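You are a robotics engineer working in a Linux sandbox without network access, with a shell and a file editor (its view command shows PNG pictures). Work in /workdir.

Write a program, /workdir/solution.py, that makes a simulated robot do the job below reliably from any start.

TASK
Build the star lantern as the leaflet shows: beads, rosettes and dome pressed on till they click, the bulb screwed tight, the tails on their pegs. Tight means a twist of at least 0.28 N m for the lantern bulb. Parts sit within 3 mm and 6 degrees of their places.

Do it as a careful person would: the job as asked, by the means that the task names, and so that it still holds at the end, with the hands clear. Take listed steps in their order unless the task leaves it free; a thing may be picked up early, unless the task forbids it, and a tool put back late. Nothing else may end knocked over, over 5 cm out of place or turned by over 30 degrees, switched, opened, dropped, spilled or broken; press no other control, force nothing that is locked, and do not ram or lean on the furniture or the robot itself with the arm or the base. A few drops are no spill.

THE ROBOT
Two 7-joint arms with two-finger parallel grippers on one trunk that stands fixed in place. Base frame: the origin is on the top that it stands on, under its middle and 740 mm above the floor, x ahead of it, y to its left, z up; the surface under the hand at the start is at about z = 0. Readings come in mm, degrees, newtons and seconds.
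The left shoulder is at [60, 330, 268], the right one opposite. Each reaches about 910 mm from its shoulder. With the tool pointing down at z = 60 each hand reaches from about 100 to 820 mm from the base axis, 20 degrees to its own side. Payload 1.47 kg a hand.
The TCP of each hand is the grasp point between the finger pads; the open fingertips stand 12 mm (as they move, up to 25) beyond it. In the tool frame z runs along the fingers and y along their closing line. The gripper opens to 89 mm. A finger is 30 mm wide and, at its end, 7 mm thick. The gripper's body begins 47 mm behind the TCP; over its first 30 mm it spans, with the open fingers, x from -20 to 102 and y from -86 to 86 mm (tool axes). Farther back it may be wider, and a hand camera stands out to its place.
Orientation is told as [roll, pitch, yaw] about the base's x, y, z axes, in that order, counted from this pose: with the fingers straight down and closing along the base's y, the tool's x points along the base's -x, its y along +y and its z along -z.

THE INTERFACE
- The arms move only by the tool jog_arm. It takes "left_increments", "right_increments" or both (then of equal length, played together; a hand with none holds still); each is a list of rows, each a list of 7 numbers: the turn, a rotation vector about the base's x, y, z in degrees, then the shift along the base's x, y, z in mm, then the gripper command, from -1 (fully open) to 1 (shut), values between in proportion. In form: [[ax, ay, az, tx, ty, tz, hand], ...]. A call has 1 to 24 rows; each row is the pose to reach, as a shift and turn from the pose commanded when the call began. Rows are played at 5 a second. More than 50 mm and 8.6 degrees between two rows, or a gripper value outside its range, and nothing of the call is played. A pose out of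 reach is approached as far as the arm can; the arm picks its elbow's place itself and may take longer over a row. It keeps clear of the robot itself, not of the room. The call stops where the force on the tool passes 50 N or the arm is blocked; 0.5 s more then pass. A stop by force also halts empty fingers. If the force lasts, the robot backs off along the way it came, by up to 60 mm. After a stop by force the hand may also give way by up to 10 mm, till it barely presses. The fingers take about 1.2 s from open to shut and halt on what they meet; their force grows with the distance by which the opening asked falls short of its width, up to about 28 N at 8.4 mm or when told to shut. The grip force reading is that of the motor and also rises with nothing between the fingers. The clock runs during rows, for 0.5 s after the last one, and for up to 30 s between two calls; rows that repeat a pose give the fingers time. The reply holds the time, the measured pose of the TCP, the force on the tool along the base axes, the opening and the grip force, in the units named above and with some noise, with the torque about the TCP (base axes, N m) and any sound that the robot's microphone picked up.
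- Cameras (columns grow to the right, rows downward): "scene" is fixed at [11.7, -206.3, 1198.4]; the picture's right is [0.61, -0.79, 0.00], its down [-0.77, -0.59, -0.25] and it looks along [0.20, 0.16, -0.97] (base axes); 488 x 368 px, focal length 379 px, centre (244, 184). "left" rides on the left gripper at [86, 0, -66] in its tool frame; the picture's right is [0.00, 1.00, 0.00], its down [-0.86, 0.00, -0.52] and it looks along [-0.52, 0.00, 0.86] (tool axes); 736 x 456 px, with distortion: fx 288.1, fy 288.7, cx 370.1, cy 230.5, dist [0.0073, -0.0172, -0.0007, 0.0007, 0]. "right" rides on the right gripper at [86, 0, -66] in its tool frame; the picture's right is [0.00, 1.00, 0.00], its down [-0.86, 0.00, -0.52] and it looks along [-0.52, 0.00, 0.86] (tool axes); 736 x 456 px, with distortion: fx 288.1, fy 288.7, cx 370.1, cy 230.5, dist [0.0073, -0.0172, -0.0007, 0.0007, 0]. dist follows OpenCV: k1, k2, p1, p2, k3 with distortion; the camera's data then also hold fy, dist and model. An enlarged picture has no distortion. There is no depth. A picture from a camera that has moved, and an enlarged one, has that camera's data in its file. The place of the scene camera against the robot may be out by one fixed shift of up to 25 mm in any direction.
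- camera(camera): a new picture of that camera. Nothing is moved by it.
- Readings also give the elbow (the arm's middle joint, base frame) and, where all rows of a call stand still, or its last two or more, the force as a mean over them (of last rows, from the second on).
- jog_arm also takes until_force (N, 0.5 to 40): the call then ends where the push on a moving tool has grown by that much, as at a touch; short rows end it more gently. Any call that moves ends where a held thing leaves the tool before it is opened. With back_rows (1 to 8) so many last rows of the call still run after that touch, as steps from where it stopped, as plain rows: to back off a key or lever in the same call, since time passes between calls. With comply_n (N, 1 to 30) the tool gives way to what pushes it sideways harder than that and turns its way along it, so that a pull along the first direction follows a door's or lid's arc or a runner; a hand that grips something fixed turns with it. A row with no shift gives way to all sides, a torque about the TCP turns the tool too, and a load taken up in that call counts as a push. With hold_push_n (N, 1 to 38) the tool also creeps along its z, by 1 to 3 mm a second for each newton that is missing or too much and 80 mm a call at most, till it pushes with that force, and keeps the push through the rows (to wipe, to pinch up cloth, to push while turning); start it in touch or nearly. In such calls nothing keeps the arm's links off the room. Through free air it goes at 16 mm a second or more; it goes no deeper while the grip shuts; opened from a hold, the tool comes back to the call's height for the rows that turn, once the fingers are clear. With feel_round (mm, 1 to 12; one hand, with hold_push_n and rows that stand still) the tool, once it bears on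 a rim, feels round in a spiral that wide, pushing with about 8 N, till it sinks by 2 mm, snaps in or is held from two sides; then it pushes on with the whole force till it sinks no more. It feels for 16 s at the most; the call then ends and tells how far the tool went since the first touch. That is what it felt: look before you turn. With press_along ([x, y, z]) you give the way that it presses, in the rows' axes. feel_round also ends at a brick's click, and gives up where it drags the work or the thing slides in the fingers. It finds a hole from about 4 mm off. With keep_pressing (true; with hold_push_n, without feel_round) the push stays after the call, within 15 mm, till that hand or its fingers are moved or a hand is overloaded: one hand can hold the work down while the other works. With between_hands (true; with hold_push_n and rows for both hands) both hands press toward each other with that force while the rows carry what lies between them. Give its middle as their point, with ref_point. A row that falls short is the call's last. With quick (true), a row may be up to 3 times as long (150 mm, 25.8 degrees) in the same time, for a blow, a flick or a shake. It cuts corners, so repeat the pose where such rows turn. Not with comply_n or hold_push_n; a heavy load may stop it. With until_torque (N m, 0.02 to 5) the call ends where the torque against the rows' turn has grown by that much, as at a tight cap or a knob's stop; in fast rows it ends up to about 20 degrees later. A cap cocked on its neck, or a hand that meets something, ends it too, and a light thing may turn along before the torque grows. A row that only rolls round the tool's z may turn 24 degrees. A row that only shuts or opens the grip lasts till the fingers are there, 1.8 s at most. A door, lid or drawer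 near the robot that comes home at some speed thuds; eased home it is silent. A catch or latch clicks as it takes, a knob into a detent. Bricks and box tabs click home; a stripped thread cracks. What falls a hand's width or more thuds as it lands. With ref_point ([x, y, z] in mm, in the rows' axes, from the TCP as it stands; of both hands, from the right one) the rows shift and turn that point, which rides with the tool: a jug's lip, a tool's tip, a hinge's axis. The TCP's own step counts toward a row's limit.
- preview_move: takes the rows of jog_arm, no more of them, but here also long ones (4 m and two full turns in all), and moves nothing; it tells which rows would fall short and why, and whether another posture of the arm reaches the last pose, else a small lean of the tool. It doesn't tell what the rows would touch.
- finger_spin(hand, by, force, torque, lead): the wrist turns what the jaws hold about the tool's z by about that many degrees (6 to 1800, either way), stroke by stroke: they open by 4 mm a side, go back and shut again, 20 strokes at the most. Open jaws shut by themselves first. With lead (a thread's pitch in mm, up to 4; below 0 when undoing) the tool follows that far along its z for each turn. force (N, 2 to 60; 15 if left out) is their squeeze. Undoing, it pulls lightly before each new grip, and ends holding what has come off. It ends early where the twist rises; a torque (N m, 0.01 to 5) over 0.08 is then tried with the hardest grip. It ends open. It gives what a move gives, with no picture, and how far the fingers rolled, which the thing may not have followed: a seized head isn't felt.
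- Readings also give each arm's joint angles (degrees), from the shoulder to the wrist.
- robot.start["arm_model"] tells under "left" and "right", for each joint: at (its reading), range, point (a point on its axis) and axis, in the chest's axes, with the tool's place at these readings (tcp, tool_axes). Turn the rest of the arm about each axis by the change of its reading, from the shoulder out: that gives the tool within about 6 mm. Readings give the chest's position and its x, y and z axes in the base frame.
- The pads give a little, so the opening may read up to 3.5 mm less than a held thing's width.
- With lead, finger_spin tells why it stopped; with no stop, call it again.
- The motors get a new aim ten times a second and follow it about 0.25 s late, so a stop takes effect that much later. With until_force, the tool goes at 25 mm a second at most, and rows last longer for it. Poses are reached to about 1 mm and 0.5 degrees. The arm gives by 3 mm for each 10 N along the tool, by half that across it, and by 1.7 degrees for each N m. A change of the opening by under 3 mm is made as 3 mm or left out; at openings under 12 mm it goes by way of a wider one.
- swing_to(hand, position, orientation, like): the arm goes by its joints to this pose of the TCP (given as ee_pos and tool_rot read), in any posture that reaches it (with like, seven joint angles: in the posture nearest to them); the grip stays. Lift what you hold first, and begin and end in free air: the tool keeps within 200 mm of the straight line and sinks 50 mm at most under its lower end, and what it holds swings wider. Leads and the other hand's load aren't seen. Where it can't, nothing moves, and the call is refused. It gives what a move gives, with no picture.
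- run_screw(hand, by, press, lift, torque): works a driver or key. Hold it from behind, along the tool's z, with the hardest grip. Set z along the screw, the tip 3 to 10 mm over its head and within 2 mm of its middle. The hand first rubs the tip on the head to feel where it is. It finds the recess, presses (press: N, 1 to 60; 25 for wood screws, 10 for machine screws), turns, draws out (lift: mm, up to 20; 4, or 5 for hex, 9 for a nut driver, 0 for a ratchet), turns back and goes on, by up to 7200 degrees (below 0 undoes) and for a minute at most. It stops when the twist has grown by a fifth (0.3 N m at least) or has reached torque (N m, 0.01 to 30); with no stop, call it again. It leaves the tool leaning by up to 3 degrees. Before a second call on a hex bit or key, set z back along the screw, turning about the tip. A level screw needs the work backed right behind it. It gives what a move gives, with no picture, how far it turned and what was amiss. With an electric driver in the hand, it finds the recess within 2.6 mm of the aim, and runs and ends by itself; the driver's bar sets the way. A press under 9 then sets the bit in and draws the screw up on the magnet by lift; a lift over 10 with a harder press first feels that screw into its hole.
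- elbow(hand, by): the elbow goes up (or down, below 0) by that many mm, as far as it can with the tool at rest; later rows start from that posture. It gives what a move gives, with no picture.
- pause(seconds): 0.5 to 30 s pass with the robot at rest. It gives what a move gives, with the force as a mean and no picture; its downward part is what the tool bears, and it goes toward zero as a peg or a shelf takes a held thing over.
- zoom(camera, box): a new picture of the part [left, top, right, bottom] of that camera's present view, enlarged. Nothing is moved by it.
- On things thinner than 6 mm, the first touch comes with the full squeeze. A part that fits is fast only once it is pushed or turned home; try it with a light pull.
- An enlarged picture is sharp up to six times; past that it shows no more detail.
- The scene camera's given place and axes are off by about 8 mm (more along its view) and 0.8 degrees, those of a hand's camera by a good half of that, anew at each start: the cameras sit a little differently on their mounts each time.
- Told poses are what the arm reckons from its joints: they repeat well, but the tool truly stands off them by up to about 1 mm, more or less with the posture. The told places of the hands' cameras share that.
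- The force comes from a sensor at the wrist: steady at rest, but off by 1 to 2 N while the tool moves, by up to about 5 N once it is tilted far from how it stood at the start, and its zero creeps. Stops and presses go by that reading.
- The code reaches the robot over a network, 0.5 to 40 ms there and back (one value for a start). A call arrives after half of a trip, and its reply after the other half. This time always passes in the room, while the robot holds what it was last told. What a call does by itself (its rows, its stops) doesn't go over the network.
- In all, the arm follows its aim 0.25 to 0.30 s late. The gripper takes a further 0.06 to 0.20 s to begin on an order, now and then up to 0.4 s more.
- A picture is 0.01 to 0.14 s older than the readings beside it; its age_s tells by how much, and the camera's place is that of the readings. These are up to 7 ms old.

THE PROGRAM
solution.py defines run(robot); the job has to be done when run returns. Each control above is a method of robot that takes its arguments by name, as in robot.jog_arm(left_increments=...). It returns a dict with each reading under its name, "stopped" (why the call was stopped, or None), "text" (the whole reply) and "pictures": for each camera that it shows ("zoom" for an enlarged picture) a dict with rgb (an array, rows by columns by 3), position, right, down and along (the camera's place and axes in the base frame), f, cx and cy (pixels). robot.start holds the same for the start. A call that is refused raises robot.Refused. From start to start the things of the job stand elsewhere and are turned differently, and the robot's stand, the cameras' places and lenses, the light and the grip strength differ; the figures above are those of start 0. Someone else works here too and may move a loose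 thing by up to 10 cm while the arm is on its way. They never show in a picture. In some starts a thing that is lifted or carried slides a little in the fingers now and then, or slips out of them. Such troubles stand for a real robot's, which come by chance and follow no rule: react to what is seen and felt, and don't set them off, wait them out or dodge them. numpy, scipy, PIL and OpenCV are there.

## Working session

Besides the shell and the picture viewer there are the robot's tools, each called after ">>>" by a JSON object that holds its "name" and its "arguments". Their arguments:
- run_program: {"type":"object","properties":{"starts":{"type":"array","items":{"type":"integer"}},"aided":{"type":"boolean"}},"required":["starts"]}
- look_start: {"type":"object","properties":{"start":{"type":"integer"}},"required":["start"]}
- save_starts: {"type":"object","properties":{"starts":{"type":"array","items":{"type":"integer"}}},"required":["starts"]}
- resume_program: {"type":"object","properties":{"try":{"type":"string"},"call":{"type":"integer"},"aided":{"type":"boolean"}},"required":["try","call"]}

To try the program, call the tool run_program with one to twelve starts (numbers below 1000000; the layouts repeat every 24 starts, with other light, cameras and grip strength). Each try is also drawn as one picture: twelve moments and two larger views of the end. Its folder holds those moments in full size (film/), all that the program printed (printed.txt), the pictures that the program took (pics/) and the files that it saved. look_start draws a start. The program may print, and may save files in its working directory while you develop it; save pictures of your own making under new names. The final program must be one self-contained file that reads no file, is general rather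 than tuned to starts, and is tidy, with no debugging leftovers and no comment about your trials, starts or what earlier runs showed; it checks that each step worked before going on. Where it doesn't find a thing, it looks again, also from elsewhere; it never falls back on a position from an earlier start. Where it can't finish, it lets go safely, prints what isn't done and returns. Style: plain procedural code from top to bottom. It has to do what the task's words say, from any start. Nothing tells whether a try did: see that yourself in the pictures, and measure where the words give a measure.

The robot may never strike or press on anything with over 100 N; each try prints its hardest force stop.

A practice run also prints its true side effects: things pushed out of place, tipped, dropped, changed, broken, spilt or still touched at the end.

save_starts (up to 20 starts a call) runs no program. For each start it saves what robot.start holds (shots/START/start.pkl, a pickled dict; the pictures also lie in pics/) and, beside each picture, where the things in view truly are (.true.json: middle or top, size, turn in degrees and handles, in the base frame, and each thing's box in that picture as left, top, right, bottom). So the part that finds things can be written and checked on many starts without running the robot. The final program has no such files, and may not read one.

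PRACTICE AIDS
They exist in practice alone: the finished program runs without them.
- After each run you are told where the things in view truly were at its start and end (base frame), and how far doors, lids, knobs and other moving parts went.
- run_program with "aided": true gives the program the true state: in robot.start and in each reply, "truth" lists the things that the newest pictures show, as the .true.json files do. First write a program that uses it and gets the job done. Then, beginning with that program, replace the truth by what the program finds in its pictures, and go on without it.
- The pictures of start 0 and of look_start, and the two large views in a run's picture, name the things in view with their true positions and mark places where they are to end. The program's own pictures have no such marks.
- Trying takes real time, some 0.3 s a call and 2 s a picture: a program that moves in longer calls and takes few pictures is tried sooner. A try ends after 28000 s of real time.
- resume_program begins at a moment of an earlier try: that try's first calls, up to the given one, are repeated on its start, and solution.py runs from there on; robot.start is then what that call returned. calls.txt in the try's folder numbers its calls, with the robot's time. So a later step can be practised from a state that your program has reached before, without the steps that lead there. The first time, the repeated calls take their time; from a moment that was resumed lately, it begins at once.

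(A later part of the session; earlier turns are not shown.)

```bash
cd /workdir && ls runs/038_start132 runs/038_start132/film; ls runs/038_start132/pics | tail -30; sed -n 420,860p solution.py
```

```text
runs/038_start132:
after_bead.pkl
after_bulb.pkl
after_collar.pkl
after_dome.pkl
after_point.pkl
after_rosette.pkl
after_tail.pkl
calls.txt
film
film.png
log.txt
pics
printed.txt
solution.py
stray453.pkl
survey.pkl

runs/038_start132/film:
00_0s.png
01_24s.png
02_61s.png
03_92s.png
04_168s.png
05_215s.png
06_302s.png
07_383s.png
08_537s.png
09_682s.png
10_928s.png
11_986s.png
497_right.json
497_right.png
498_zoom.json
498_zoom.png
500_right.json
500_right.png
501_zoom.json
501_zoom.png
505_right.json
505_right.png
512_right.json
512_right.png
513_zoom.json
513_zoom.png
515_right.json
515_right.png
516_zoom.json
516_zoom.png
518_right.json
518_right.png
519_zoom.json
519_zoom.png
539_right.json
539_right.png
542_right.json
542_right.png
545_right.json
545_right.png
547_right.json
547_right.png

def fit_part(job, pic, kind, guess, reach, leeway, axes=None):
    """The pose of a thing near the guess, and the share of its outline that matches.

    `reach` tells how far to search and `leeway` how far to trust the guess, as shifts along and turns about the
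    axes of the pose `axes`, or of the base.
    """
    eye, seen, image = camera_pose(job, pic), in_sight(job, pic), light(pic)
    middle = np.eye(4) if axes is None else axes.copy()
    middle[:3, 3] = apply(guess, [0, 0, height_of(kind) / 2])
    start, rest = inv(eye) @ middle, inv(middle) @ guess
    scale, v = pic["f"] / norm(start[:3, 3]), np.zeros(6)
    for share in (1, 0.3) if any(reach) else ():
        v = search_outline(pic, seen, kind, start, rest, v, share * np.array(reach))
    for span in (max(3.0, 0.8 * scale), max(3.0, 0.5 * scale), 2.5, 2.5):
        M = start @ from_vector(v) @ rest
        points, normals = outline(pic, kind, M)
        offsets, found, visible = find_edges(image, seen, pixels(pic, apply(M, points)), normals, span)
        if found.sum() < 15:
            return guess, 0.0
        v = pull(pic, start, v, leeway, apply(rest, points[found]), normals[found], offsets[found], span / 2)
    match = (found & visible & (abs(offsets) < max(1.0, 0.25 * scale))).sum() / max(visible.sum(), 40)
    return middle @ from_vector(v) @ rest, match


def fit_resting(job, pic, kind, guess, reach):
    """Fits a thing that can only have shifted, by up to `reach`, and turned a little on what it rests on."""
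    turn = 0 if kind in ROUND and abs(guess[2, 2]) > 0.99 else 8
    leeway = [9, 9, 0.01, 0.01, 0.01, turn + 0.01]
    return fit_part(job, pic, kind, guess, [reach, reach, 0, 0, 0, min(turn, reach)], leeway)


def fit_views(job, pics, kind, T):
    """The pose near T that lays a part's outline on the edges in all these pictures, and the share that matches."""
    middle = pose(z=height_of(kind) / 2)
    views = [(pic, light(pic), in_sight(job, pic)) for pic in pics]
    for reach in (2.5, 2, 2, 1.5, 1, 1, 0.6, 0.6):
        slopes, misses, shown, v = [], [], 0, np.zeros(6)
        for pic, image, seen in views:
            M = inv(camera_pose(job, pic)) @ T
            points, normals = outline(pic, kind, M)
            uv, scale = pixels(pic, apply(M, points)), pic["f"] / norm(M[:3, 3])
            offsets, found, visible = find_edges(image, seen, uv, normals, max(2.0, reach * scale))
            moved = np.array([pixels(pic, apply(M @ middle @ from_vector(e) @ inv(middle), points)) for e in np.eye(6)])
            slopes.append(((moved - uv) * normals).sum(2).T[found] / scale)
            misses.append(offsets[found] / scale)
            shown += visible.sum()
        slopes, misses = np.vstack(slopes), np.hstack(misses)
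        for width in (1.5 * reach, reach, reach / 2, reach / 2):
            weighted = slopes.T / (1 + ((misses - slopes @ v) / width) ** 2) ** 2
            v = np.linalg.solve(weighted @ slopes + np.diag([1, 1, 1, 0.02, 0.02, 0.02]), weighted @ misses)
        T = T @ middle @ from_vector(v) @ inv(middle)
    return T, (abs(misses) < 0.35).sum() / max(shown, 100)


def fit_frame(job, pic, guess, leeway, reach=4.0):
    """The frame's pose as this picture shows it, and the share of its visible edges that match."""
    seen, image = in_sight(job, pic, seated_things(job, guess) + job["load"]), light(pic) @ np.float32([0.1, 0.3, 0.6])
    start, v = inv(camera_pose(job, pic)) @ guess, np.zeros(6)
    scale = pic["f"] / norm(start[:3, 3])
    for share in (1, 1, 0.5, 0.25, 0, 0):
        M, span = start @ from_vector(v), max(2.0, scale * reach * share)
        normals = flat_normals(pic, M, FRAME_POINTS, FRAME_NORMALS)
        offsets, found, visible = find_edges(image, seen, pixels(pic, apply(M, FRAME_POINTS)), normals, span)
        if found.sum() < 50:
            return guess, 0.0
        v = pull(pic, start, v, leeway, FRAME_POINTS[found], normals[found], offsets[found], span / 2.5)
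    return guess @ from_vector(v), (found & visible & (abs(offsets) < 0.7)).sum() / max(visible.sum(), 120)


# ---------------------------------------------------------------- finding things

def find_frame(job, pic):
    """The frame's pose wherever it is in the picture, and how well it matches."""
    x, y = np.meshgrid(np.arange(-100, 900, 3), np.arange(-900, 900, 3), indexing="ij")
    uv = pixels(pic, apply(inv(camera_pose(job, pic)), np.stack([x, y, 0 * x + 6], -1)))
    white = sample(colour_mask(pic, "frame"), uv)
    radius = np.hypot(*np.mgrid[-150:151:3, -150:151:3])
    ring = (abs(radius - 132) < 5) * 2.0 - (abs(radius - 132) < 10)
    best = cv2.filter2D(white, -1, ring, borderType=cv2.BORDER_CONSTANT).argmax()
    guesses = [pose(x.flat[best], y.flat[best], 0, yaw) for yaw in range(0, 36, 2)]
    spokes = np.vstack([r * circle(np.arange(18, 360, 36)) for r in range(55, 125, 5)])
    guess = max(guesses, key=lambda T: sample(white, (apply(T, spokes)[:, 1::-1] + [900, 100]) / 3).sum())
    return max((fit_frame(job, pic, guess @ pose(yaw=turn), [8, 8, 5, 0.7, 0.7, 4], 6)
                for turn in range(0, 360, 36)), key=lambda fit: fit[1])


def middle_of(mask):
    return np.argwhere(mask).mean(0)[::-1]


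def match_blob(job, pic, kind, blob, seen):
    """The upright pose at which a thing covers a patch of pixels best, and the overlap."""
    bodies = [BULB_TOP] if kind == "bulb" else BODIES[kind]
    to_camera, corners = inv(camera_pose(job, pic)), np.vstack(bodies)
    middle = (corners.max(0) + corners.min(0)) / 2
    aim = point_at(job, pic, middle_of(blob), middle[2])
    tried = []
    for yaw in [0] if kind in ROUND else range(0, 360, 10):
        T = pose(*aim, yaw) @ pose(*-middle)
        for _ in range(3):
            cover = shadow(pic, bodies, to_camera @ T) & seen
            tried.append((T, (cover & blob).sum() / (cover | blob).sum()))
            if tried[-1][1] < 0.3:
                break
            T = pose(*aim - point_at(job, pic, middle_of(cover), middle[2])) @ T
    return max(tried, key=lambda entry: entry[1])


def find_things(job, pic, kind, known):
    """The upright loose things of this kind that the picture shows besides the known ones."""
    seen, eye = in_sight(job, pic, seated_things(job, job["frame"]) + known) > 0, camera_pose(job, pic)
    ground = colour_mask(pic, "wood")
    count, labels, boxes, middles = cv2.connectedComponentsWithStats(np.uint8(colour_mask(pic, kind) & seen))
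    found = []
    for k in np.flatnonzero(boxes[1:, 4] > 40) + 1:
        place = point_at(job, pic, middles[k], 10)
        if norm(place - eye[:3, 3]) > 800:
            continue
        if not 0.3 < boxes[k, 4] / max(1, shadow(pic, BODIES[kind], inv(eye) @ pose(*place[:2])).sum()) < 2.5:
            continue
        left, top = (boxes[k, :2] - boxes[k, 2:4].max()).clip(0)
        right, bottom = boxes[k, :2] + 2 * boxes[k, 2:4].max()
        window = np.s_[top:bottom, left:right]
        part = dict(pic, shape=seen[window].shape, cx=pic["cx"] - left, cy=pic["cy"] - top)
        blob = binary_fill_holes(labels[window] == k)
        around = grown(blob, 8) & ~grown(blob, 3) & seen[window]
        if ground[window][around].sum() < 0.5 * around.sum():
            continue
        T, overlap = match_blob(job, part, kind, blob, seen[window])
        if overlap > 0.5:
            T, match = fit_resting(job, pic, kind, T, 0 if kind in ROUND else 6)
            shown = sample(seen, pixels(pic, apply(inv(eye) @ T, outline(pic, kind, inv(eye) @ T)[0]))).mean()
            steep = eye[2, 3] / norm(place - eye[:3, 3])
            found.append({"kind": kind, "pose": T, "score": overlap * match * shown * steep ** 0.5})
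    return found


def bare(job, pic, thing):
    """Whether the picture shows bare table where this thing should be."""
    middle = apply(inv(camera_pose(job, pic)) @ thing["pose"], [BODIES[thing["kind"]][0].mean(0)])
    table = ~colour_mask(pic, "clutter") & ~finger_mask(job, pic)
    return norm(middle) < 700 and sample(table, pixels(pic, middle))[0] > 0.5


def note_things(job, pics, known=()):
    """Updates the list of loose parts: keeps the surest ones, as many as are needed besides the known ones."""
    loose = []
    for kind in COUNTS:
        wanted, groups = len(open_seats(job, kind)) - sum(thing["kind"] == kind for thing in known), []
        fresh = [thing for pic in pics if wanted for thing in find_things(job, pic, kind, list(known))]
        for thing in sorted(fresh, key=lambda thing: -thing["score"]) + loose_things(job, kind):
            group = next((g for g in groups if apart(g["pose"], thing["pose"]) < min(radius_of(kind) + 8, 35)), None)
            doubts = sum(bare(job, pic, thing) for pic in pics)
            if group:
                group["score"] += thing["score"]
            elif doubts and not any(thing is new for new in fresh):      # kept only till something surer turns up
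                groups.append(dict(thing, score=0.3))
            else:
                groups.append(dict(thing, score=thing["score"] - 0.4 * doubts))
        groups.sort(key=lambda group: -group["score"])
        loose += [group for group in groups[:wanted] if group["score"] > 0.25]
    job["loose"] = loose


def loose_things(job, kind):
    return [thing for thing in job["loose"] if thing["kind"] == kind]


def forget(job, thing):
    """Takes a part off the list of loose ones; a search for it will begin where it was."""
    job["loose"] = [known for known in job["loose"] if known is not thing]
    job["last seen"] = thing["pose"][:3, 3]


def open_seats(job, kind):
    return [seat for seat in range(COUNTS[kind]) if (kind, seat) not in job["seated"]]


def colour_share(job, pic, kind, T):
    """How much of a part at T has the right colour in the picture."""
    bodies = [BULB_TOP] if kind == "bulb" else BODIES[kind]
    cover = shadow(pic, bodies, inv(camera_pose(job, pic)) @ T) & (in_sight(job, pic) > 0)
    return colour_mask(pic, kind)[cover].sum() / max(cover.sum(), 30)


# ---------------------------------------------------------------- the room to move in

CELL = 2.5
CORNER = np.array([-150.0, -1100.0])
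GRID = np.stack(np.meshgrid(np.arange(440), np.arange(880), indexing="ij"), -1) * CELL + CORNER
SHOULDERS = {"left": np.array([60.0, 330.0, 268.0]), "right": np.array([60.0, -330.0, 268.0])}
SIDES = {"left": 1, "right": -1}
WRIST = 246.6       # from the TCP
FEET = np.array([[*at[:2], 55] for at in SHOULDERS.values()])
MARGINS = (0, 2.5, 7.5, 20)
ROBOT_HEIGHT = 400
ROBOT_BODIES = [lathe((r, 0), (r, ROBOT_HEIGHT)) + [x, y, 0] for r, x, y in ((35, 0, 0), (64, 60, 330), (64, 60, -330))]


def find_leaflet(job, pics):
    """The middle of the leaflet's foot: where its outline has the most paper inside and the least outside."""
    def border(by):
        t = np.linspace(-1, 1, 12)[:, None]
        square = np.vstack([[0, 0, s] + t * [0, 1, 0] for s in (1, -1)] + [[0, s, 0] + t * [0, 0, 1] for s in (1, -1)])
        return apply(pose(pitch=30), square * [0, 212 + by, 151 + by] + [0, 0, 151])

    best = pose(500)
    for step, counts in ((25, (12, 32, 1)), (8, (4, 4, 4)), (3, (3, 3, 2))):
        guesses = [best @ from_vector([step * i, step * j, 0, 0, 0, step * k / 3])
                   for i, j, k in itertools.product(*(range(-n, n + 1) for n in counts))]
        points = np.array([apply(T, np.vstack([border(-1.5 * step), border(1.5 * step)])) for T in guesses])
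        scores = 0
        for pic in pics:
            paper = (2 * colour_mask(pic, "paper") - 1) * in_sight(job, pic)
            inside, outside = np.hsplit(sample(paper, pixels(pic, apply(inv(camera_pose(job, pic)), points))), 2)
            scores += ((inside > 0.5) & (outside < -0.5)).sum(1) - (inside < -0.5).sum(1)
        best = guesses[scores.argmax()]
    return best


def map_clutter(job, pics):
    """The heights of the leaflet and of all else that most pictures show as neither bare table nor a known thing."""
    cells, levels = GRID[::2, ::2], (4, 12, 20, 30, 42)
    heights, standing = np.zeros(cells.shape[:2], np.float32), np.ones(cells.shape[:2], bool)
    votes = dict.fromkeys(levels, 0)
    for pic in pics:
        to_camera = inv(camera_pose(job, pic))
        unknown = colour_mask(pic, "clutter") & ~grown(shadow(pic, known_bodies(job), to_camera), 6)
        vote = (unknown - 0.7) * in_sight(job, pic)
        for z in levels:
            votes[z] += sample(vote, pixels(pic, apply(to_camera, np.dstack([cells, heights + z]))))
    for z in levels:
        standing = (votes[z] >= 0) & grown(standing, 2)
        heights[standing] = z + 6
    heights = cv2.resize(heights, GRID.shape[1::-1], interpolation=cv2.INTER_NEAREST)
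    behind, aside, _ = np.moveaxis(apply(inv(find_leaflet(job, pics)), np.dstack([GRID, heights])), 2, 0)
    return np.maximum(heights, np.float32((behind + 5) * 1.73 * (behind < 160) * (abs(aside) < 215)))


def bodies_of(things):
    return [apply(thing["pose"], body) for thing in things for body in BODIES[thing["kind"]]]


def known_bodies(job, without=None):
    """The robot's feet, the lantern and the loose parts; one of these parts, or "lantern", may be left out."""
    bodies = ROBOT_BODIES + bodies_of(thing for thing in job["loose"] if thing is not without)
    if job["frame"] is not None and without != "lantern":
        bodies += [apply(job["frame"], body) for body in FRAME_BODIES] + bodies_of(seated_things(job, job["frame"]))
    return bodies


def footprint(corners):
    """The cells of the map under a convex body."""
    cells = np.zeros(GRID.shape[:2], np.uint8)
    hull = cv2.convexHull(np.int32(np.round((corners[:, 1::-1] - CORNER[::-1]) / CELL * 4)))
    return cv2.fillConvexPoly(cells, hull, 1, shift=2) > 0


def height_maps(job, without=None):
    """How high things stand over each cell of the table, once for each of the MARGINS kept round them."""
    heights = job["clutter"].copy()
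    for body in bodies_of(thing for thing in job["loose"] if thing is without):
        heights[grown(footprint(body), 4)] = 0
    for body in known_bodies(job, without):
        np.maximum(heights, body[:, 2].max(), out=heights, where=footprint(body))
    return [cv2.dilate(heights, disc(int(margin / CELL))) for margin in MARGINS]


def clearance(heights, points):
    """The least height of these points over the map; below 0 where one of them is inside something."""
    i, j = np.round((points[..., :2].reshape(-1, 2) - CORNER) / CELL).astype(int).T
    return (points[..., 2].ravel() - heights[i.clip(0, len(heights) - 1), j.clip(0, heights.shape[1] - 1)]).min()


def hand_points(width):
    """Points on the underside of a hand at this opening, in the hand's frame."""
    tip = finger_length(width)
    fingers = [[x, s * (width / 2 + y), z - tip] for x in np.linspace(-15, 15, 7) for s in (1, -1)
               for y, z in ((0, 0), (3.5, 0), (7, 0), (14, 19), (22, 38), (35, 55))]
    blocks = (-20, 20, max(70, width / 2 + 42), 47), (-102, -20, 30, 47), (-42, 42, 70, 65)
    body = [[x, y, z] for a, b, half, z in blocks for x in np.linspace(a, b, 4) for y in np.linspace(-half, half, 7)]
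    return np.vstack([fingers, body, lathe((50, 130), (55, 230))[::4], [120, 0, WRIST]])


def crowding(maps, points):
    """What it costs to put these points where they are: 100 and more if they hit something."""
    depths = np.clip([-clearance(heights, points) for heights in maps], 0, [400, 30, 30, 30])
    return sum(weight * (1 + depth / 20) for weight, depth in zip((100, 20, 6, 1.5), depths) if depth > 0)


def foot_gap(points):
    """How far these points of a hand stay out of the rounded zones at the arms' feet, which the robot won't enter."""
    return norm(np.minimum(points[:, None] - FEET, [np.inf, np.inf, 0]), axis=2).min() - 85


def jaw_width(kind, T):
    """How wide the fingers open round a part at T; only wide open do they get close to an arm's foot."""
    return 89 if foot_gap(apply(T, [[0, 0, 0]]) + [0, 0, 55]) < 9 else GRIPS[kind][2] + 13


def doorstep(H, points):
    """Where the hand comes down to reach H: there, or as far along the fingers' gap as an arm's foot makes it."""
    steps = (pose(*step * np.cross(H[:3, 1], [0, 0, 1])) @ H for step in sorted(range(-48, 49, 4), key=abs))
    return next((S for S in steps if foot_gap(apply(raised(S, 55), points)) > 4), H)


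def other(hand):
    return "left" if hand == "right" else "right"


def arm_state(hand, H):
    """The wrist's bearing, distance and height from the shoulder, and the hand's twist against that bearing."""
    wrist = apply(H, [0, 0, WRIST]) - SHOULDERS[hand]
    return np.array([heading(wrist), norm(wrist[:2]), wrist[2], (heading(H[:, 1]) - 90 - heading(wrist)) % 360])


def arm_joints(hand, H):
    """The joints' angles for this pose, elbow up; of the hand's lean only what is in the arm's plane counts."""
    bearing, out, up, twist = arm_state(hand, H)
    span, upper, fore = np.hypot(out - 76, up), 297.7, 351.2
    at_shoulder = np.degrees(np.arccos((upper ** 2 + span ** 2 - fore ** 2) / (2 * upper * span)))
    at_elbow = np.degrees(np.arccos((upper ** 2 + fore ** 2 - span ** 2) / (2 * upper * fore)))
    shoulder, elbow = 79.8 - heading([out - 76, up]) - at_shoulder, 202.9 - at_elbow
    wrist = 180 - shoulder - elbow + heading([H[2, 2], H[:3, 2] @ circle(bearing)])
    return np.array([-SIDES[hand] * bearing, shoulder, 0, elbow, 0, wrist, SIDES[hand] * (twist - 180)])


def reach_margin(hand, H):
    """How far this pose of the hand is inside the arm's range; below 0 if it is outside."""
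    bearing, out, up, twist = arm_state(hand, H)
    beside = norm((apply(H, [[0, 0, WRIST], [-95, 0, 66]]) - SHOULDERS[other(hand)])[:, :2], axis=1)
    return min(out - 208, 630 - np.hypot(out - 76, up), 168 - abs(twist - 180), *beside - [215, 155],
               3 * (SIDES[hand] * bearing + (87 if out > 240 else 100)), 135 - SIDES[hand] * bearing)


def way_between(hand, A, B, tuck):
    """Poses from A to B at height 0, round the shoulder and within the wrist's range, drawn in by `tuck` halfway."""
    ends = np.array([arm_state(hand, H) for H in (A, B)])
    wrists = ends[:, 1:2] * circle(ends[:, 0])
    leans = np.array([to_vector(pose(yaw=-end[0] - end[3]) @ H)[3:] for end, H in zip(ends, (A, B))])
    count = int(max(norm(wrists[1] - wrists[0]) / 30, abs(ends[1] - ends[0])[[0, 3]].max() / 7)) + 2
    way = []
    for share in np.linspace(0, 1, count):
        weights = np.array([1 - share, share])
        bearing, _, _, twist = weights @ ends
        out = max(norm(weights @ wrists) - tuck * np.sqrt(4 * weights.prod()), min(215, *ends[:, 1]))
        H = pose(*SHOULDERS[hand] + out * circle(bearing), bearing + twist) @ from_vector([0, 0, 0, *weights @ leans])
        way.append(at_height(H @ pose(z=-WRIST), 0))
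    return way


def best_way(maps, hand, A, B, points):
    """The way from A to B on which these points of the hand and its load need the least height, and that height."""
    low, options = [np.where(heights < ROBOT_HEIGHT, heights, 52) for heights in maps], []
    for tuck in (0, 50, 110, 200):
        way = way_between(hand, A, B, tuck)
        swept = np.array([apply(H, points) for H in way])
        beside = [-clearance(low[-1], swept[k]) for k in (0, -1)]
        height = 12 - clearance(low[-1 if max(beside) < 150 else 0], swept)
        grazes = sum(clearance(maps[0], step * [1, 1, 0]) == -ROBOT_HEIGHT for step in swept)
        options.append((max(height, min(A[2, 3], B[2, 3])) + tuck / 4 + 40 * grazes, way, height))
    return min(options, key=lambda option: option[0])[1:]


# ---------------------------------------------------------------- moving and looking

def command(job, control, **arguments):
    """Calls one of the robot's controls and keeps its readings. Returns why it stopped, if it did."""
    job["read"] = getattr(job["robot"], control)(**arguments)
    job["clicks"] += any(line.startswith("heard") and "snap" in line for line in job["read"]["text"].splitlines())
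    return job["read"]["stopped"]


def hand_pose(job, hand):
    """The hand's frame has its origin at the TCP, z up from the fingers and the camera toward -x."""
    roll, pitch, yaw = job["read"][hand + "_tool_rot"]
    return pose(*job["read"][hand + "_ee_pos"], yaw, pitch, roll)


def opening(job, hand):
    return job["read"][hand + "_width"]


def is_at(job, hand, H):
    miss = to_vector(inv(H) @ hand_pose(job, hand))
    return norm(miss[:3]) < 6 and norm(miss[3:]) < 3


def move(job, hand, goals, width=None, step=40.0, **options):
    """Takes the hand through these poses, with the fingers asked to this width. Returns why it stopped, if it did."""
    if width is not None:
        job["grip"][hand] = float(np.clip(1 - 2 * width / 89, -1, 1))
    way = [hand_pose(job, hand)]
    for goal in goals:
        last = way[-1]
        change = to_vector(inv(last) @ goal)
        count = int(max(norm(change[:3]) / step, norm(change[3:]) / min(step, 8))) + 1
        way += [last @ from_vector(change * k / count) for k in range(1, count + 1)]
    way.append(way[-1])
    for first in range(1, len(way), 24):
        here = way[first - 1]
        if not is_at(job, hand, here):
            return "out of reach"
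        rows = [[*to_vector(H @ inv(here))[3:].tolist(), *(H - here)[:3, 3].tolist(), job["grip"][hand]]
                for H in way[first:first + 24]]
        if command(job, "jog_arm", **{hand + "_increments": rows}, **options):
            break
    return job["read"]["stopped"]


def set_fingers(job, hand, width):
    move(job, hand, [hand_pose(job, hand)] * 2, width)


def rise(job, hand, by, width=None):
    return move(job, hand, [raised(hand_pose(job, hand), by)], width, step=25)


def polar(hand, bearing, out, z, twist=180):
    """The upright hand at this place round its shoulder; at a twist of 180 the camera is outermost."""
    return pose(*(SHOULDERS[hand] + out * circle(bearing))[:2], z, bearing + twist)


def swing(job, hand, H):
    """Swings the arm to this upright pose of the hand, elbow up. Returns whether it went."""
    try:
        return not command(job, "swing_to", hand=hand, position=H[:3, 3].tolist(), like=arm_joints(hand, H).tolist(),
                           orientation=[0, 0, float(heading(H[:, 0]))])
    except job["robot"].Refused:
        return False


def travel(job, hand, goal, width=None):
    """Takes the hand and its load up over what is in the way, across and down. Returns whether it got there."""
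    here = hand_pose(job, hand)
    points = [apply(load["held"], corners_of(load["kind"])) for load in job["load"]] or [hand_points(30)]
    way, height = best_way(height_maps(job), hand, here, goal, np.vstack(points + [hand_points(opening(job, hand))]))
    heights = np.linspace(here[2, 3], goal[2, 3], len(way)).clip(min(height, 360))
    stopped = move(job, hand, [*map(at_height, way, heights), goal], width, step=20 if job["load"] else 40)
    return not stopped and is_at(job, hand, goal)
```

```bash
cd /workdir && sed -n 860,1300p solution.py
```

```text
    return not stopped and is_at(job, hand, goal)


def aloft(hand, H):
    """An upright pose in free air near H, from which the arm can swing."""
    bearing, out, _, twist = arm_state(hand, H)
    return polar(hand, bearing, np.clip(out, 225, 450), np.clip(H[2, 3], 190, 330), np.clip(twist, 12, 348))


def go(job, hand, goal, width=89):
    """Takes the empty hand to the goal; a long way is swung, which also sets the elbow upright again."""
    here = hand_pose(job, hand)
    turn = arm_state(hand, goal)[0] - arm_state(hand, here)[0]
    if abs(turn) / 2 + abs(job["read"][hand + "_joint angles"][2]) > 20:
        if is_at(job, hand, aloft(hand, here)) or travel(job, hand, aloft(hand, here), width):
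            swing(job, hand, aloft(hand, goal))
    if (is_at(job, hand, goal) and abs(opening(job, hand) - width) < 4) or travel(job, hand, goal, width):
        return True
    job["barred"].append((hand, goal))
    return False


def park(job, hand):
    rest = polar(hand, 70 * SIDES[hand], 330, 330)
    return is_at(job, hand, rest) or go(job, hand, rest)


def photo(job, hand):
    pic = job["robot"].camera(camera=hand)["pictures"][hand]
    return prepared(pic, hand, opening(job, hand), job["white"][hand])


def close_up(job, pic, points):
    """An enlarged picture of these points, from where the wide picture was just taken."""
    hand = pic["hand"]
    uv = pixels(pic, apply(inv(camera_pose(job, pic)), points))
    size = np.array(pic["shape"][::-1])
    box = size * np.clip(((1.25 * np.ptp(uv, axis=0) + 50) / size).max(), 0.2, 0.9)
    corner = np.clip((uv.min(0) + uv.max(0) - box) / 2, 0, size - box)
    reply = job["robot"].zoom(camera=hand, box=[int(v) for v in (*corner, *corner + box)])
    return prepared(reply["pictures"]["zoom"], hand, opening(job, hand), job["white"][hand])


def viewpoints(job, hand, target, distance, least_slant):
    """Up to three poses from which this hand's camera sees the target from different sides."""
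    maps, points, views, chosen = height_maps(job), hand_points(89), [], []
    for yaw, (pitch, slant) in itertools.product(range(0, 360, 15), ((0, least_slant), (-10, 35), (-25, 50), (15, 10))):
        eye = apply(pose(*target, yaw, -slant), [0, 0, distance])
        H = pose(*eye, yaw, pitch) @ pose(*-(DOWN @ MOUNT)[:3, 3])
        if reach_margin(hand, H) > 5 and not crowding(maps, apply(raised(H, -15), points)):
            views.append((abs(arm_state(hand, H)[3] - 180) / 100 + abs(pitch), H))
    for _, H in sorted(views, key=lambda view: view[0]):
        if len(chosen) < 3 and all(norm(to_vector(inv(H) @ earlier)[3:]) > 80 for earlier in chosen):
            chosen.append(H)
    return sorted(chosen, key=lambda H: arm_state(hand, H)[3])


def pictures_of(job, target, distance, slant=30, hands=SIDES):
    """Pictures of a place from several sides, taken one by one by the hand that sees it best."""
    views = {hand: viewpoints(job, hand, target, distance, slant) for hand in hands}
    hand = min(hands, key=lambda hand: (-len(views[hand]), abs(norm(target - SHOULDERS[hand]) - 450)))
    for H in views[hand]:
        if park(job, other(hand)) and go(job, hand, H):
            yield photo(job, hand)


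# ---------------------------------------------------------------- the survey

# The bearings of each sweep, counted outward, and the hand's distances, twists and pitches at each bearing.
SWEEPS = [((90, 45, 0, -45), [(340, 180, 0), (570, 180, 32)]),
          ((110, 68, 22, -22, -60), [(400, 105, 0), (400, 255, 0)])]


def look_around(job, sweep):
    """Pictures of the whole table from both hands; each sweep sees it from other places."""
    bearings, views = SWEEPS[sweep % len(SWEEPS)]
    pics = []
    for (hand, side), bearing in itertools.product(SIDES.items(), bearings):
        for out, twist, pitch in views:
            H = polar(hand, side * bearing, out, 330, twist) @ pose(pitch=pitch)
            if park(job, other(hand)) and go(job, hand, H):
                pics.append(photo(job, hand))
        views = views[::-1]
    return pics


def frame_white(job, pic, T):
    """The colour of the white frame in this picture, against what it is under even light."""
    uv = pixels(pic, apply(inv(camera_pose(job, pic)) @ T, FRAME_POINTS - 4.5 * FRAME_NORMALS))
    colour = np.median(sample(pic["rgb"], uv[sample(in_sight(job, pic), uv) > 0.9]), 0)
    return colour / colour.mean() / [1.04, 1.02, 0.94]


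def frame_sightings(job, pics):
    """The pictures that show the frame well, each with its pose; together they tell where its tabs are."""
    fits = [(pic, *find_frame(job, pic)) for pic in pics]
    fits = [(pic, T) for pic, T, match in fits if match > 0.8]
    fits = [(pic, T @ pose(yaw=72 * round(heading((inv(T) @ fits[0][1])[:, 0]) / 72))) for pic, T in fits]
    turn = max(range(0, 360, 72), key=lambda turn: sum(
        fit_frame(job, pic, T @ pose(yaw=turn), [2, 2, 2, 0.3, 0.3, 1], 1)[1] for pic, T in fits))
    return [(pic, T @ pose(yaw=turn)) for pic, T in fits]


def calibrate(job, pics):
    """Finds from pictures of the frame where it lies and how each camera truly sits on its hand.

    Returns by how many mm the pictures still disagree.
    """
    fits = frame_sightings(job, pics)
    if {pic["hand"] for pic, _ in fits} != set(SIDES):
        return np.inf
    for hand in SIDES:
        job["white"][hand] = np.median([frame_white(job, pic, T) for pic, T in fits if pic["hand"] == hand], 0)
    sights = [(pic, inv(camera_pose(job, pic)) @ T) for pic, T in fits]

    def gaps(v):
        fix = {"left": from_vector(v[4:10]), "right": from_vector(v[10:])}
        return np.array([to_vector(inv(pose(*v[:4])) @ pic["told"] @ fix[pic["hand"]] @ M) * [1, 1, 1, 3, 3, 3]
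                         * (250 / norm(M[:3, 3])) ** 1.5 for pic, M in sights])

    start = np.r_[fits[0][1][:2, 3], 0, heading(fits[0][1][:, 0]), np.zeros(12)]
    stiffness = np.r_[0, 0, 0.3, 0, [0.08, 0.08, 0.08, 0.6, 0.6, 0.6] * 2]
    v = least_squares(lambda v: np.r_[gaps(v).ravel(), stiffness * v], start, loss="soft_l1", f_scale=0.5).x
    job["frame"] = job["home"] = pose(*v[:4])
    job["fix"] = {"left": from_vector(v[4:10]), "right": from_vector(v[10:])}
    return norm(gaps(v)[:, :3], axis=1).max()


def survey(job):
    """Finds the frame, the cameras' true places, the parts and all else on the table. Returns whether it could."""
    for hand in SIDES:
        move(job, hand, [at_height(hand_pose(job, hand), 360)], 89)
    for hand in sorted(SIDES, key=lambda hand: -SIDES[hand] * hand_pose(job, hand)[1, 3]):
        swing(job, hand, polar(hand, 70 * SIDES[hand], 330, 330))
    pics = []
    for sweep in range(len(SWEEPS)):
        pics += look_around(job, sweep)
        job["frame"], match = max((find_frame(job, pic) for pic in pics), key=lambda fit: fit[1], default=(None, 0))
        if match < 0.6:
            continue
        job["clutter"] = map_clutter(job, pics)
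        for hand in reversed(SIDES):
            pics += pictures_of(job, job["frame"][:3, 3], 260 + 40 * sweep, 15, [hand])
        if calibrate(job, pics) < 4:
            pics = [prepared(pic, pic["hand"], pic["width"], job["white"][pic["hand"]]) for pic in pics]
            note_things(job, pics)
            if sum(thing["score"] > 0.6 for thing in job["loose"]) < sum(COUNTS.values()):
                pics, job["loose"] = pics + look_around(job, sweep + 1), []
                note_things(job, pics)
            job["clutter"] = map_clutter(job, pics)
            return True
    return False


# ---------------------------------------------------------------- things that have moved or fallen

def searches(job, place):
    """Sets of pictures that look for something: first round this place, then all over the table."""
    for distance in (280, 350):
        yield list(pictures_of(job, place * [1, 1, 0], distance, 20))
    for sweep in range(len(SWEEPS)):
        yield look_around(job, sweep)


def pictures_of_frame(job):
    """Pictures from several sides that show the frame about where it was; each brings its pose up to date."""
    return (pic for pic in pictures_of(job, job["frame"][:3, 3], 270, 15) if measure_frame(job, pic) is not None)


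def search_frame(job):
    """Finds the frame again after it has been moved."""
    for pics in searches(job, job["frame"][:3, 3]):
        fits = frame_sightings(job, pics)
        if fits:
            _, nearest = min(fits, key=lambda fit: apart(fit[0]["told"], fit[1]))
            if apart(nearest, job["frame"]) > 12:
                job["home"] = nearest
            job["frame"], job["frame lost"] = at_height(level(nearest), 0), False
            return


def stray_places(job, pics, kind):
    """Places where the pictures agree on a small patch of this kind's colour and nothing is known to be."""
    cells, levels = GRID[::2, ::2], [z for z in (5, 10, 16, 23, 31, 42, 55, 66) if z > height_of(kind) / 4]
    heights = height_maps(dict(job, clutter=job["clutter"] * (job["clutter"] > 45)))[1][::2, ::2]
    ceiling = cv2.dilate(heights, disc(4)) + height_of(kind) + 8
    votes, places = np.zeros((*heights.shape, len(levels)), np.float32), []
    for pic in pics:
        vote = (colour_mask(pic, kind) - 0.45) * in_sight(job, pic, things_like(job, kind))
        for k, z in enumerate(levels):
            points = apply(inv(camera_pose(job, pic)), np.dstack([cells, 0 * heights + z]))
            votes[..., k] += sample(vote, pixels(pic, points)) * ((z > heights + 1) & (z < ceiling))
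    patch = cv2.blur(votes.clip(0), (3, 3)).max(2)
    patch -= cv2.blur(patch, (31, 31)) + norm(cells - job["last seen"][:2], axis=2) / 5000
    while patch.max() > 0.3 and len(places) < 3:
        at = np.unravel_index(patch.argmax(), patch.shape)
        places.append(np.r_[cells[at], np.average(levels, weights=votes[at].clip(0) + 0.001)])
        patch[norm(cells - cells[at], axis=2) < radius_of(kind) + 25] = 0
    return places


def things_like(job, kind):
    """The known things that have this kind's colour."""
    if kind == "bulb":
        return [{"kind": "frame", "pose": job["frame"]}]
    return [thing for thing in job["loose"] + seated_things(job, job["frame"]) if thing["kind"] == kind]


def crossing(job, pics, masks):
    """The point nearest to the rays through the middles of these patches of pixels."""
    weights, total = np.diag([0, 0, 0.001]), np.array([0, 0, 0.01])
    for pic, mask in zip(pics, masks):
        eye = camera_pose(job, pic)[:3, 3]
        ray = point_at(job, pic, middle_of(mask), 0) - eye
        across = np.eye(3) - np.outer(ray, ray) / (ray @ ray)
        weights, total = weights + across, total + across @ eye
    return np.linalg.solve(weights, total)


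def patch_at(job, pic, kind, place):
    """The picture at half its size, with the patch of this kind's colour at the place and the pixels that count."""
    seen = in_sight(job, pic, things_like(job, kind)) > 0
    count, labels = cv2.connectedComponents(np.uint8(~bridged(~colour_mask(pic, kind), 4) & seen))
    near = shadow(pic, [lathe((9, -9), (9, 9))], inv(camera_pose(job, pic)) @ pose(*place))
    blob = labels == 1 + np.bincount(labels[near], minlength=count + 1)[1:].argmax()
    patch = binary_fill_holes(blob & blob[near].any())[::2, ::2]
    return dict(pic, shape=patch.shape, patch=patch, seen=seen[::2, ::2], f=pic["f"] / 2, fy=pic["f"] / 2,
                cx=pic["cx"] / 2 + 0.25, cy=pic["cy"] / 2 + 0.25)


def hole_shown(job, pic, kind, T):
    """1 if the picture shows the dark hole under a bead or rosette at T, -1 if it should but doesn't, else 0."""
    M = inv(camera_pose(job, pic)) @ T
    if kind not in ("bead", "rosette") or inv(M)[2, 3] > -0.6 * norm(M[:3, 3]):
        return 0
    hole, face = (np.median(sample(pic["rgb"][..., 1], pixels(pic, apply(M, lathe((r, 0)))))) for r in (1.5, 6.8))
    return 1 if hole < 0.55 * face else -1


def fit_any_way(job, pics, kind, place):
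    """The pose of a part at this place, whichever way up it lies, or None if the pictures show no such part there."""
    views = [view for view in (patch_at(job, pic, kind, place) for pic in pics) if view["patch"].sum() > 50]
    middle = (corners_of(kind).max(0) + corners_of(kind).min(0)) / 2

    def covers(T):
        return [shadow(view, BODIES[kind], inv(camera_pose(job, view)) @ T) & view["seen"] for view in views]

    def overlap(T):
        return np.mean([np.count_nonzero(cover & view["patch"]) / np.count_nonzero(cover | view["patch"])
                        for cover, view in zip(covers(T), views)])

    def centred(T):
        shown = covers(T)
        return pose(*aim - crossing(job, views, shown)) @ T if all(map(np.any, shown)) else T

    def afloat(T):
        lowest = apply(T, corners_of(kind))[:, 2].min()
        return lowest - np.clip(lowest, -1, ground + 1)

    def refined(T):
        for step in (4, 2, 2, 2, 1, 1, 1):
            for change in np.diag([1, 1, 1, 4, 4, 4]) * step:
                about = pose(*apply(T, middle))
                T = max((about @ from_vector(s * change) @ inv(about) @ T for s in (0, 1, -1)),
                        key=lambda T: overlap(T) - 0.01 * abs(afloat(T)))
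        return T

    def score(T, match):
        holes = np.mean([hole_shown(job, pic, kind, T) for pic in pics])
        return overlap(T) + match - 0.04 * abs(afloat(T)) + 0.4 * holes - tilt(T) / 2000

    if len(views) < min(2, max(len(pics), 1)):
        return None
    aim = crossing(job, views, [view["patch"] for view in views])
    below = footprint(aim + lathe((radius_of(kind) + 5, 0)))
    ground = height_maps(dict(job, clutter=0 * job["clutter"]))[0][below].max(initial=0)
    slants = [(0, 0), (25, 0), (-25, 0), (0, 40), (0, -40), (0, 180)]
    tried = [max((match_blob(job, view, kind, view["patch"], view["seen"])[0] for view in views), key=overlap)]
    for slant in [(pitch, 0) for pitch in range(0, 181, 30)] if kind in ROUND else slants:
        turned = [centred(pose(*aim, yaw, *slant) @ pose(*-middle)) for yaw in range(0, 360, 15)]
        best = np.argmax([overlap(T) for T in turned])
        tried += [turned[best], turned[best - len(turned) // 2]]
    tried = [raised(T, -afloat(T)) for T in tried] + [refined(T) for T in tried]
    T, match = max((fit_views(job, pics, kind, T) for T in tried), key=lambda fit: score(*fit))
    if overlap(T) < 0.45 or overlap(T) + match < 1.15:
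        return None
    return at_height(level(T @ pose(*middle)) @ pose(*-middle), 0) if tilt(T) < 6 and T[2, 3] < 3.5 else T


def search_part(job, kind):
    """Looks for a part of this kind that has gone missing, and finds out how it lies."""
    reach = max(norm(np.ptp(corners_of(kind), axis=0)) / 2, radius_of(kind))
    if not any(pictures_of_frame(job)):
        search_frame(job)
    if kind == "bulb" and sum(sits_right(job, pic, kind, 0) for pic in pictures_of_frame(job)) > 1:
        job["seated"].append((kind, 0))     # it has dropped into its socket
        return
    for pics in searches(job, job["last seen"]):
        for place in stray_places(job, pics, kind):
            near = [close_up(job, pic, place + lathe((reach, 0))) for pic in pictures_of(job, place, 210)]
            T = fit_any_way(job, near, kind, place)
            if T is not None:
                job["loose"].append({"kind": kind, "pose": T, "score": 3.0})
                return


# ---------------------------------------------------------------- choosing grips

LEANS = np.array([0, 7, -7, 14, -14, 21, -21, 28, -28, 35, -35, 44])      # about the fingers' closing line
ROLLS = (0, 12, -12)        # about a long part's axis; such a grip is only good for moving the part to a better spot


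def grip_pose(kind, turn, lean):
    """The hand's pose in the frame of the part that it holds."""
    along, height, width = GRIPS[kind]
    slant = np.sin(np.radians(lean))
    return (pose(along, 0, height + 13 * abs(slant), turn) @ pose(np.clip(-9 * slant, -6, 6), pitch=lean)
            @ pose(z=finger_length(width)))


def turns_of(kind):
    return range(0, 360, 15 if kind in ROUND else 180)


def seat_turns(kind):
    """The turns of the hand on a seat; with a bead the fingers have to pass on either side of the point's rib."""
    return (0, 180) if kind == "bead" else turns_of(kind)


def stance_cost(job, maps, hand, H, points, headroom):
    """What it costs to have the hand at H and to come down there from that much higher; infinite if it can't."""
    margin = min(reach_margin(hand, H), reach_margin(hand, raised(H, headroom)))
    if margin <= 0:
        return np.inf
    failures = sum(barred_hand == hand and apart(H, B) < 15 and norm(to_vector(inv(H) @ B)[3:] * [3, 3, 1]) < 25
                   for barred_hand, B in job["barred"])
    points, (bend, twist) = apply(H, points), arm_joints(hand, H)[5:]
    return (crowding(maps, points) + 6 * max(0, -foot_gap(points)) + 20 / (margin + 5) + (tilt(H) / 10) ** 2
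            + max(0, 8 - bend) + abs(twist) / 200 + 30 * failures)


def rolled(kind, roll):
    """What a roll of the hand about a part's long axis does to a grip."""
    _, height, width = GRIPS[kind]
    return pose(z=height + abs(np.radians(roll)) * (width / 2 + 6), roll=roll) @ pose(z=-height)


def grip_costs(job, maps, kind, T, turns, most_lean=90):
    """What it costs to hold a part that is at T, by hand, lean and turn."""
    points, costs = hand_points(jaw_width(kind, T)), np.full((2, len(LEANS), len(turns)), np.inf)
    for i, j in itertools.product(np.flatnonzero(abs(LEANS) <= most_lean), range(len(turns))):
        H = T @ grip_pose(kind, turns[j], LEANS[i])
        costs[:, i, j] = [stance_cost(job, maps, hand, H, points, 70) for hand in SIDES]
    return costs


def best_grip(kind, taking, leaving):
    """The cheapest way to take a part so that it can be left elsewhere: its cost, the hand and the grip."""
    total = taking + (leaving.min(2, keepdims=True) if kind in ROUND else leaving)
    hand, lean, turn = np.unravel_index(total.argmin(), total.shape)
    return total.min(), list(SIDES)[hand], grip_pose(kind, turns_of(kind)[turn], LEANS[lean])


def free_spots(maps, kind, near):
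    """Places on the table with room for a part and the fingers round it, the nearest first."""
    room = cv2.distanceTransform(np.uint8(maps[0] == 0), cv2.DIST_L2, 5) * CELL
    spots = GRID[::4, ::4][room[::4, ::4] > min(radius_of(kind) + 30, 75)]
    chosen = []
    for spot in spots[norm(spots - near[:2, 3], axis=1).argsort()]:
        if all(norm(spot - earlier) > 70 for earlier in chosen):
            chosen.append(spot)
    return chosen


def seating_costs(job, maps, kind, S):
    """What it costs to press a part on at S, by hand, lean and turn."""
    return (LEANS[:, None] / 6) ** 2 + grip_costs(job, maps, kind, S, seat_turns(kind), 0 if kind == "bulb" else 15)


def plan(job, kind):
    """The next move of a part of this kind: straight to a seat or, where no hand does that well, to a better spot."""
    maps, takings, options = height_maps(job), [], []
    seats = {seat: job["frame"] @ SEATS[kind][seat] for seat in open_seats(job, kind)}
    seatings = {seat: seating_costs(job, maps, kind, S) for seat, S in seats.items()}
    for thing in loose_things(job, kind):
        others = height_maps(job, thing)
        for roll in [0] if kind in ROUND else ROLLS:
            taking = grip_costs(job, others, kind, thing["pose"] @ rolled(kind, roll), turns_of(kind)) + 4 * abs(roll)
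            takings.append((taking, thing, roll))
            for seat in [] if roll else seats:
                blocked = kind == "tail" and clearance(others[1], apply(seats[seat], TAIL_UNDERSIDE[70:])) < 0
                options.append((*best_grip(kind, taking + 150 * blocked, seatings[seat]), thing, roll, seat, None))
    detour = 8
    floor = min(taking[0].min() for taking in takings) + min(map(np.min, seatings.values())) + detour
    for spot in free_spots(maps, kind, job["frame"])[:16]:
        if min(option[0] for option in options) <= floor + 6:
            break
        for yaw in [0] if kind in ROUND else range(0, 360, 20):
            T = pose(*spot, 0, yaw) @ pose(-corners_of(kind)[:, 0].mean())
            there = grip_costs(job, maps, kind, T, turns_of(kind))
            onward = detour + min(best_grip(kind, there, seating)[0] for seating in seatings.values())
            options += [(*best_grip(kind, taking + onward, there), thing, roll, None, T)
                        for taking, thing, roll in takings]
    best = min(options, key=lambda option: option[0])
    return dict(zip(("cost", "hand", "grip", "thing", "roll", "seat", "spot"), best))


def best_spot(job, hand, kind, grip, rest):
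    """Where on the table this hand can best put down a part that it holds by this grip, tilted like the pose `rest`."""
    maps, points, corners = height_maps(job), hand_points(GRIPS[kind][2] + 12), apply(rest, corners_of(kind))
    rest = pose(*-corners[:, :2].mean(0), -corners[:, 2].min()) @ rest
    spots = [pose(*spot, 0, yaw) @ rest
             for spot in free_spots(maps, kind, job["frame"])[:30] for yaw in range(0, 360, 15)]
    return min(spots, key=lambda T: stance_cost(job, maps, hand, T @ grip, points, 70) + apart(T, job["frame"]) / 100)


def fallen_grips(maps, kind, T):
    """Poses of the hand on a fallen part, each with how the part would be tilted when put down, and what that costs."""
    for turn, lean in itertools.product(range(0, 360, 5 if kind in ROUND else 180), range(-174, 181, 6)):
        H, left_over = T @ grip_pose(kind, turn, lean), lean - np.clip(lean, -30, 60)
        if tilt(H) < 62 and abs(H[2, 1]) < 0.6:
            askew = 0.4 * abs(left_over) + 50 * (abs(left_over) > (0 if kind == "bulb" else 30))
            yield H, pose(pitch=-left_over) @ pose(yaw=-turn), askew + 30 * abs(H[2, 1])
    middle = apply(T, [0, 0, height_of(kind) / 2])
    if kind in ("bead", "dome") and crowding(maps, middle * [1, 1, 0] + lathe((radius_of(kind), 1))):
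        for turn, lean in itertools.product(turns_of(kind), (0, 35, -35)):      # nearly a ball, any side gets it out
            yield raised(pose(*middle), -height_of(kind) / 2) @ grip_pose(kind, turn, lean), T, 90


def plan_righting(job, thing):
    """The move that takes a part from wherever it has fallen and puts it down as nearly upright as the hand can."""
    kind, T, maps = thing["kind"], thing["pose"], height_maps(job, thing)
    points, lifts = hand_points(jaw_width(kind, T)), [lift for lift in (0, 3, 6, 9) if lift < height_of(kind) / 2 - 2]
    grips = [(raised(H, lift), rest, cost + lift ** 2 / 2)
             for H, rest, cost in fallen_grips(maps, kind, T) for lift in lifts]
    options = [(stance_cost(job, maps, hand, H, points, 70) + cost, hand, H, rest)
               for H, rest, cost in grips for hand in SIDES]
    cost, hand, H, rest = min(options, key=lambda option: option[0], default=(np.inf, "left", T, T))
    return {"cost": cost, "hand": hand, "grip": inv(T) @ H, "thing": thing, "roll": 0, "seat": None,
            "spot": best_spot(job, hand, kind, inv(T) @ H, rest)}
```

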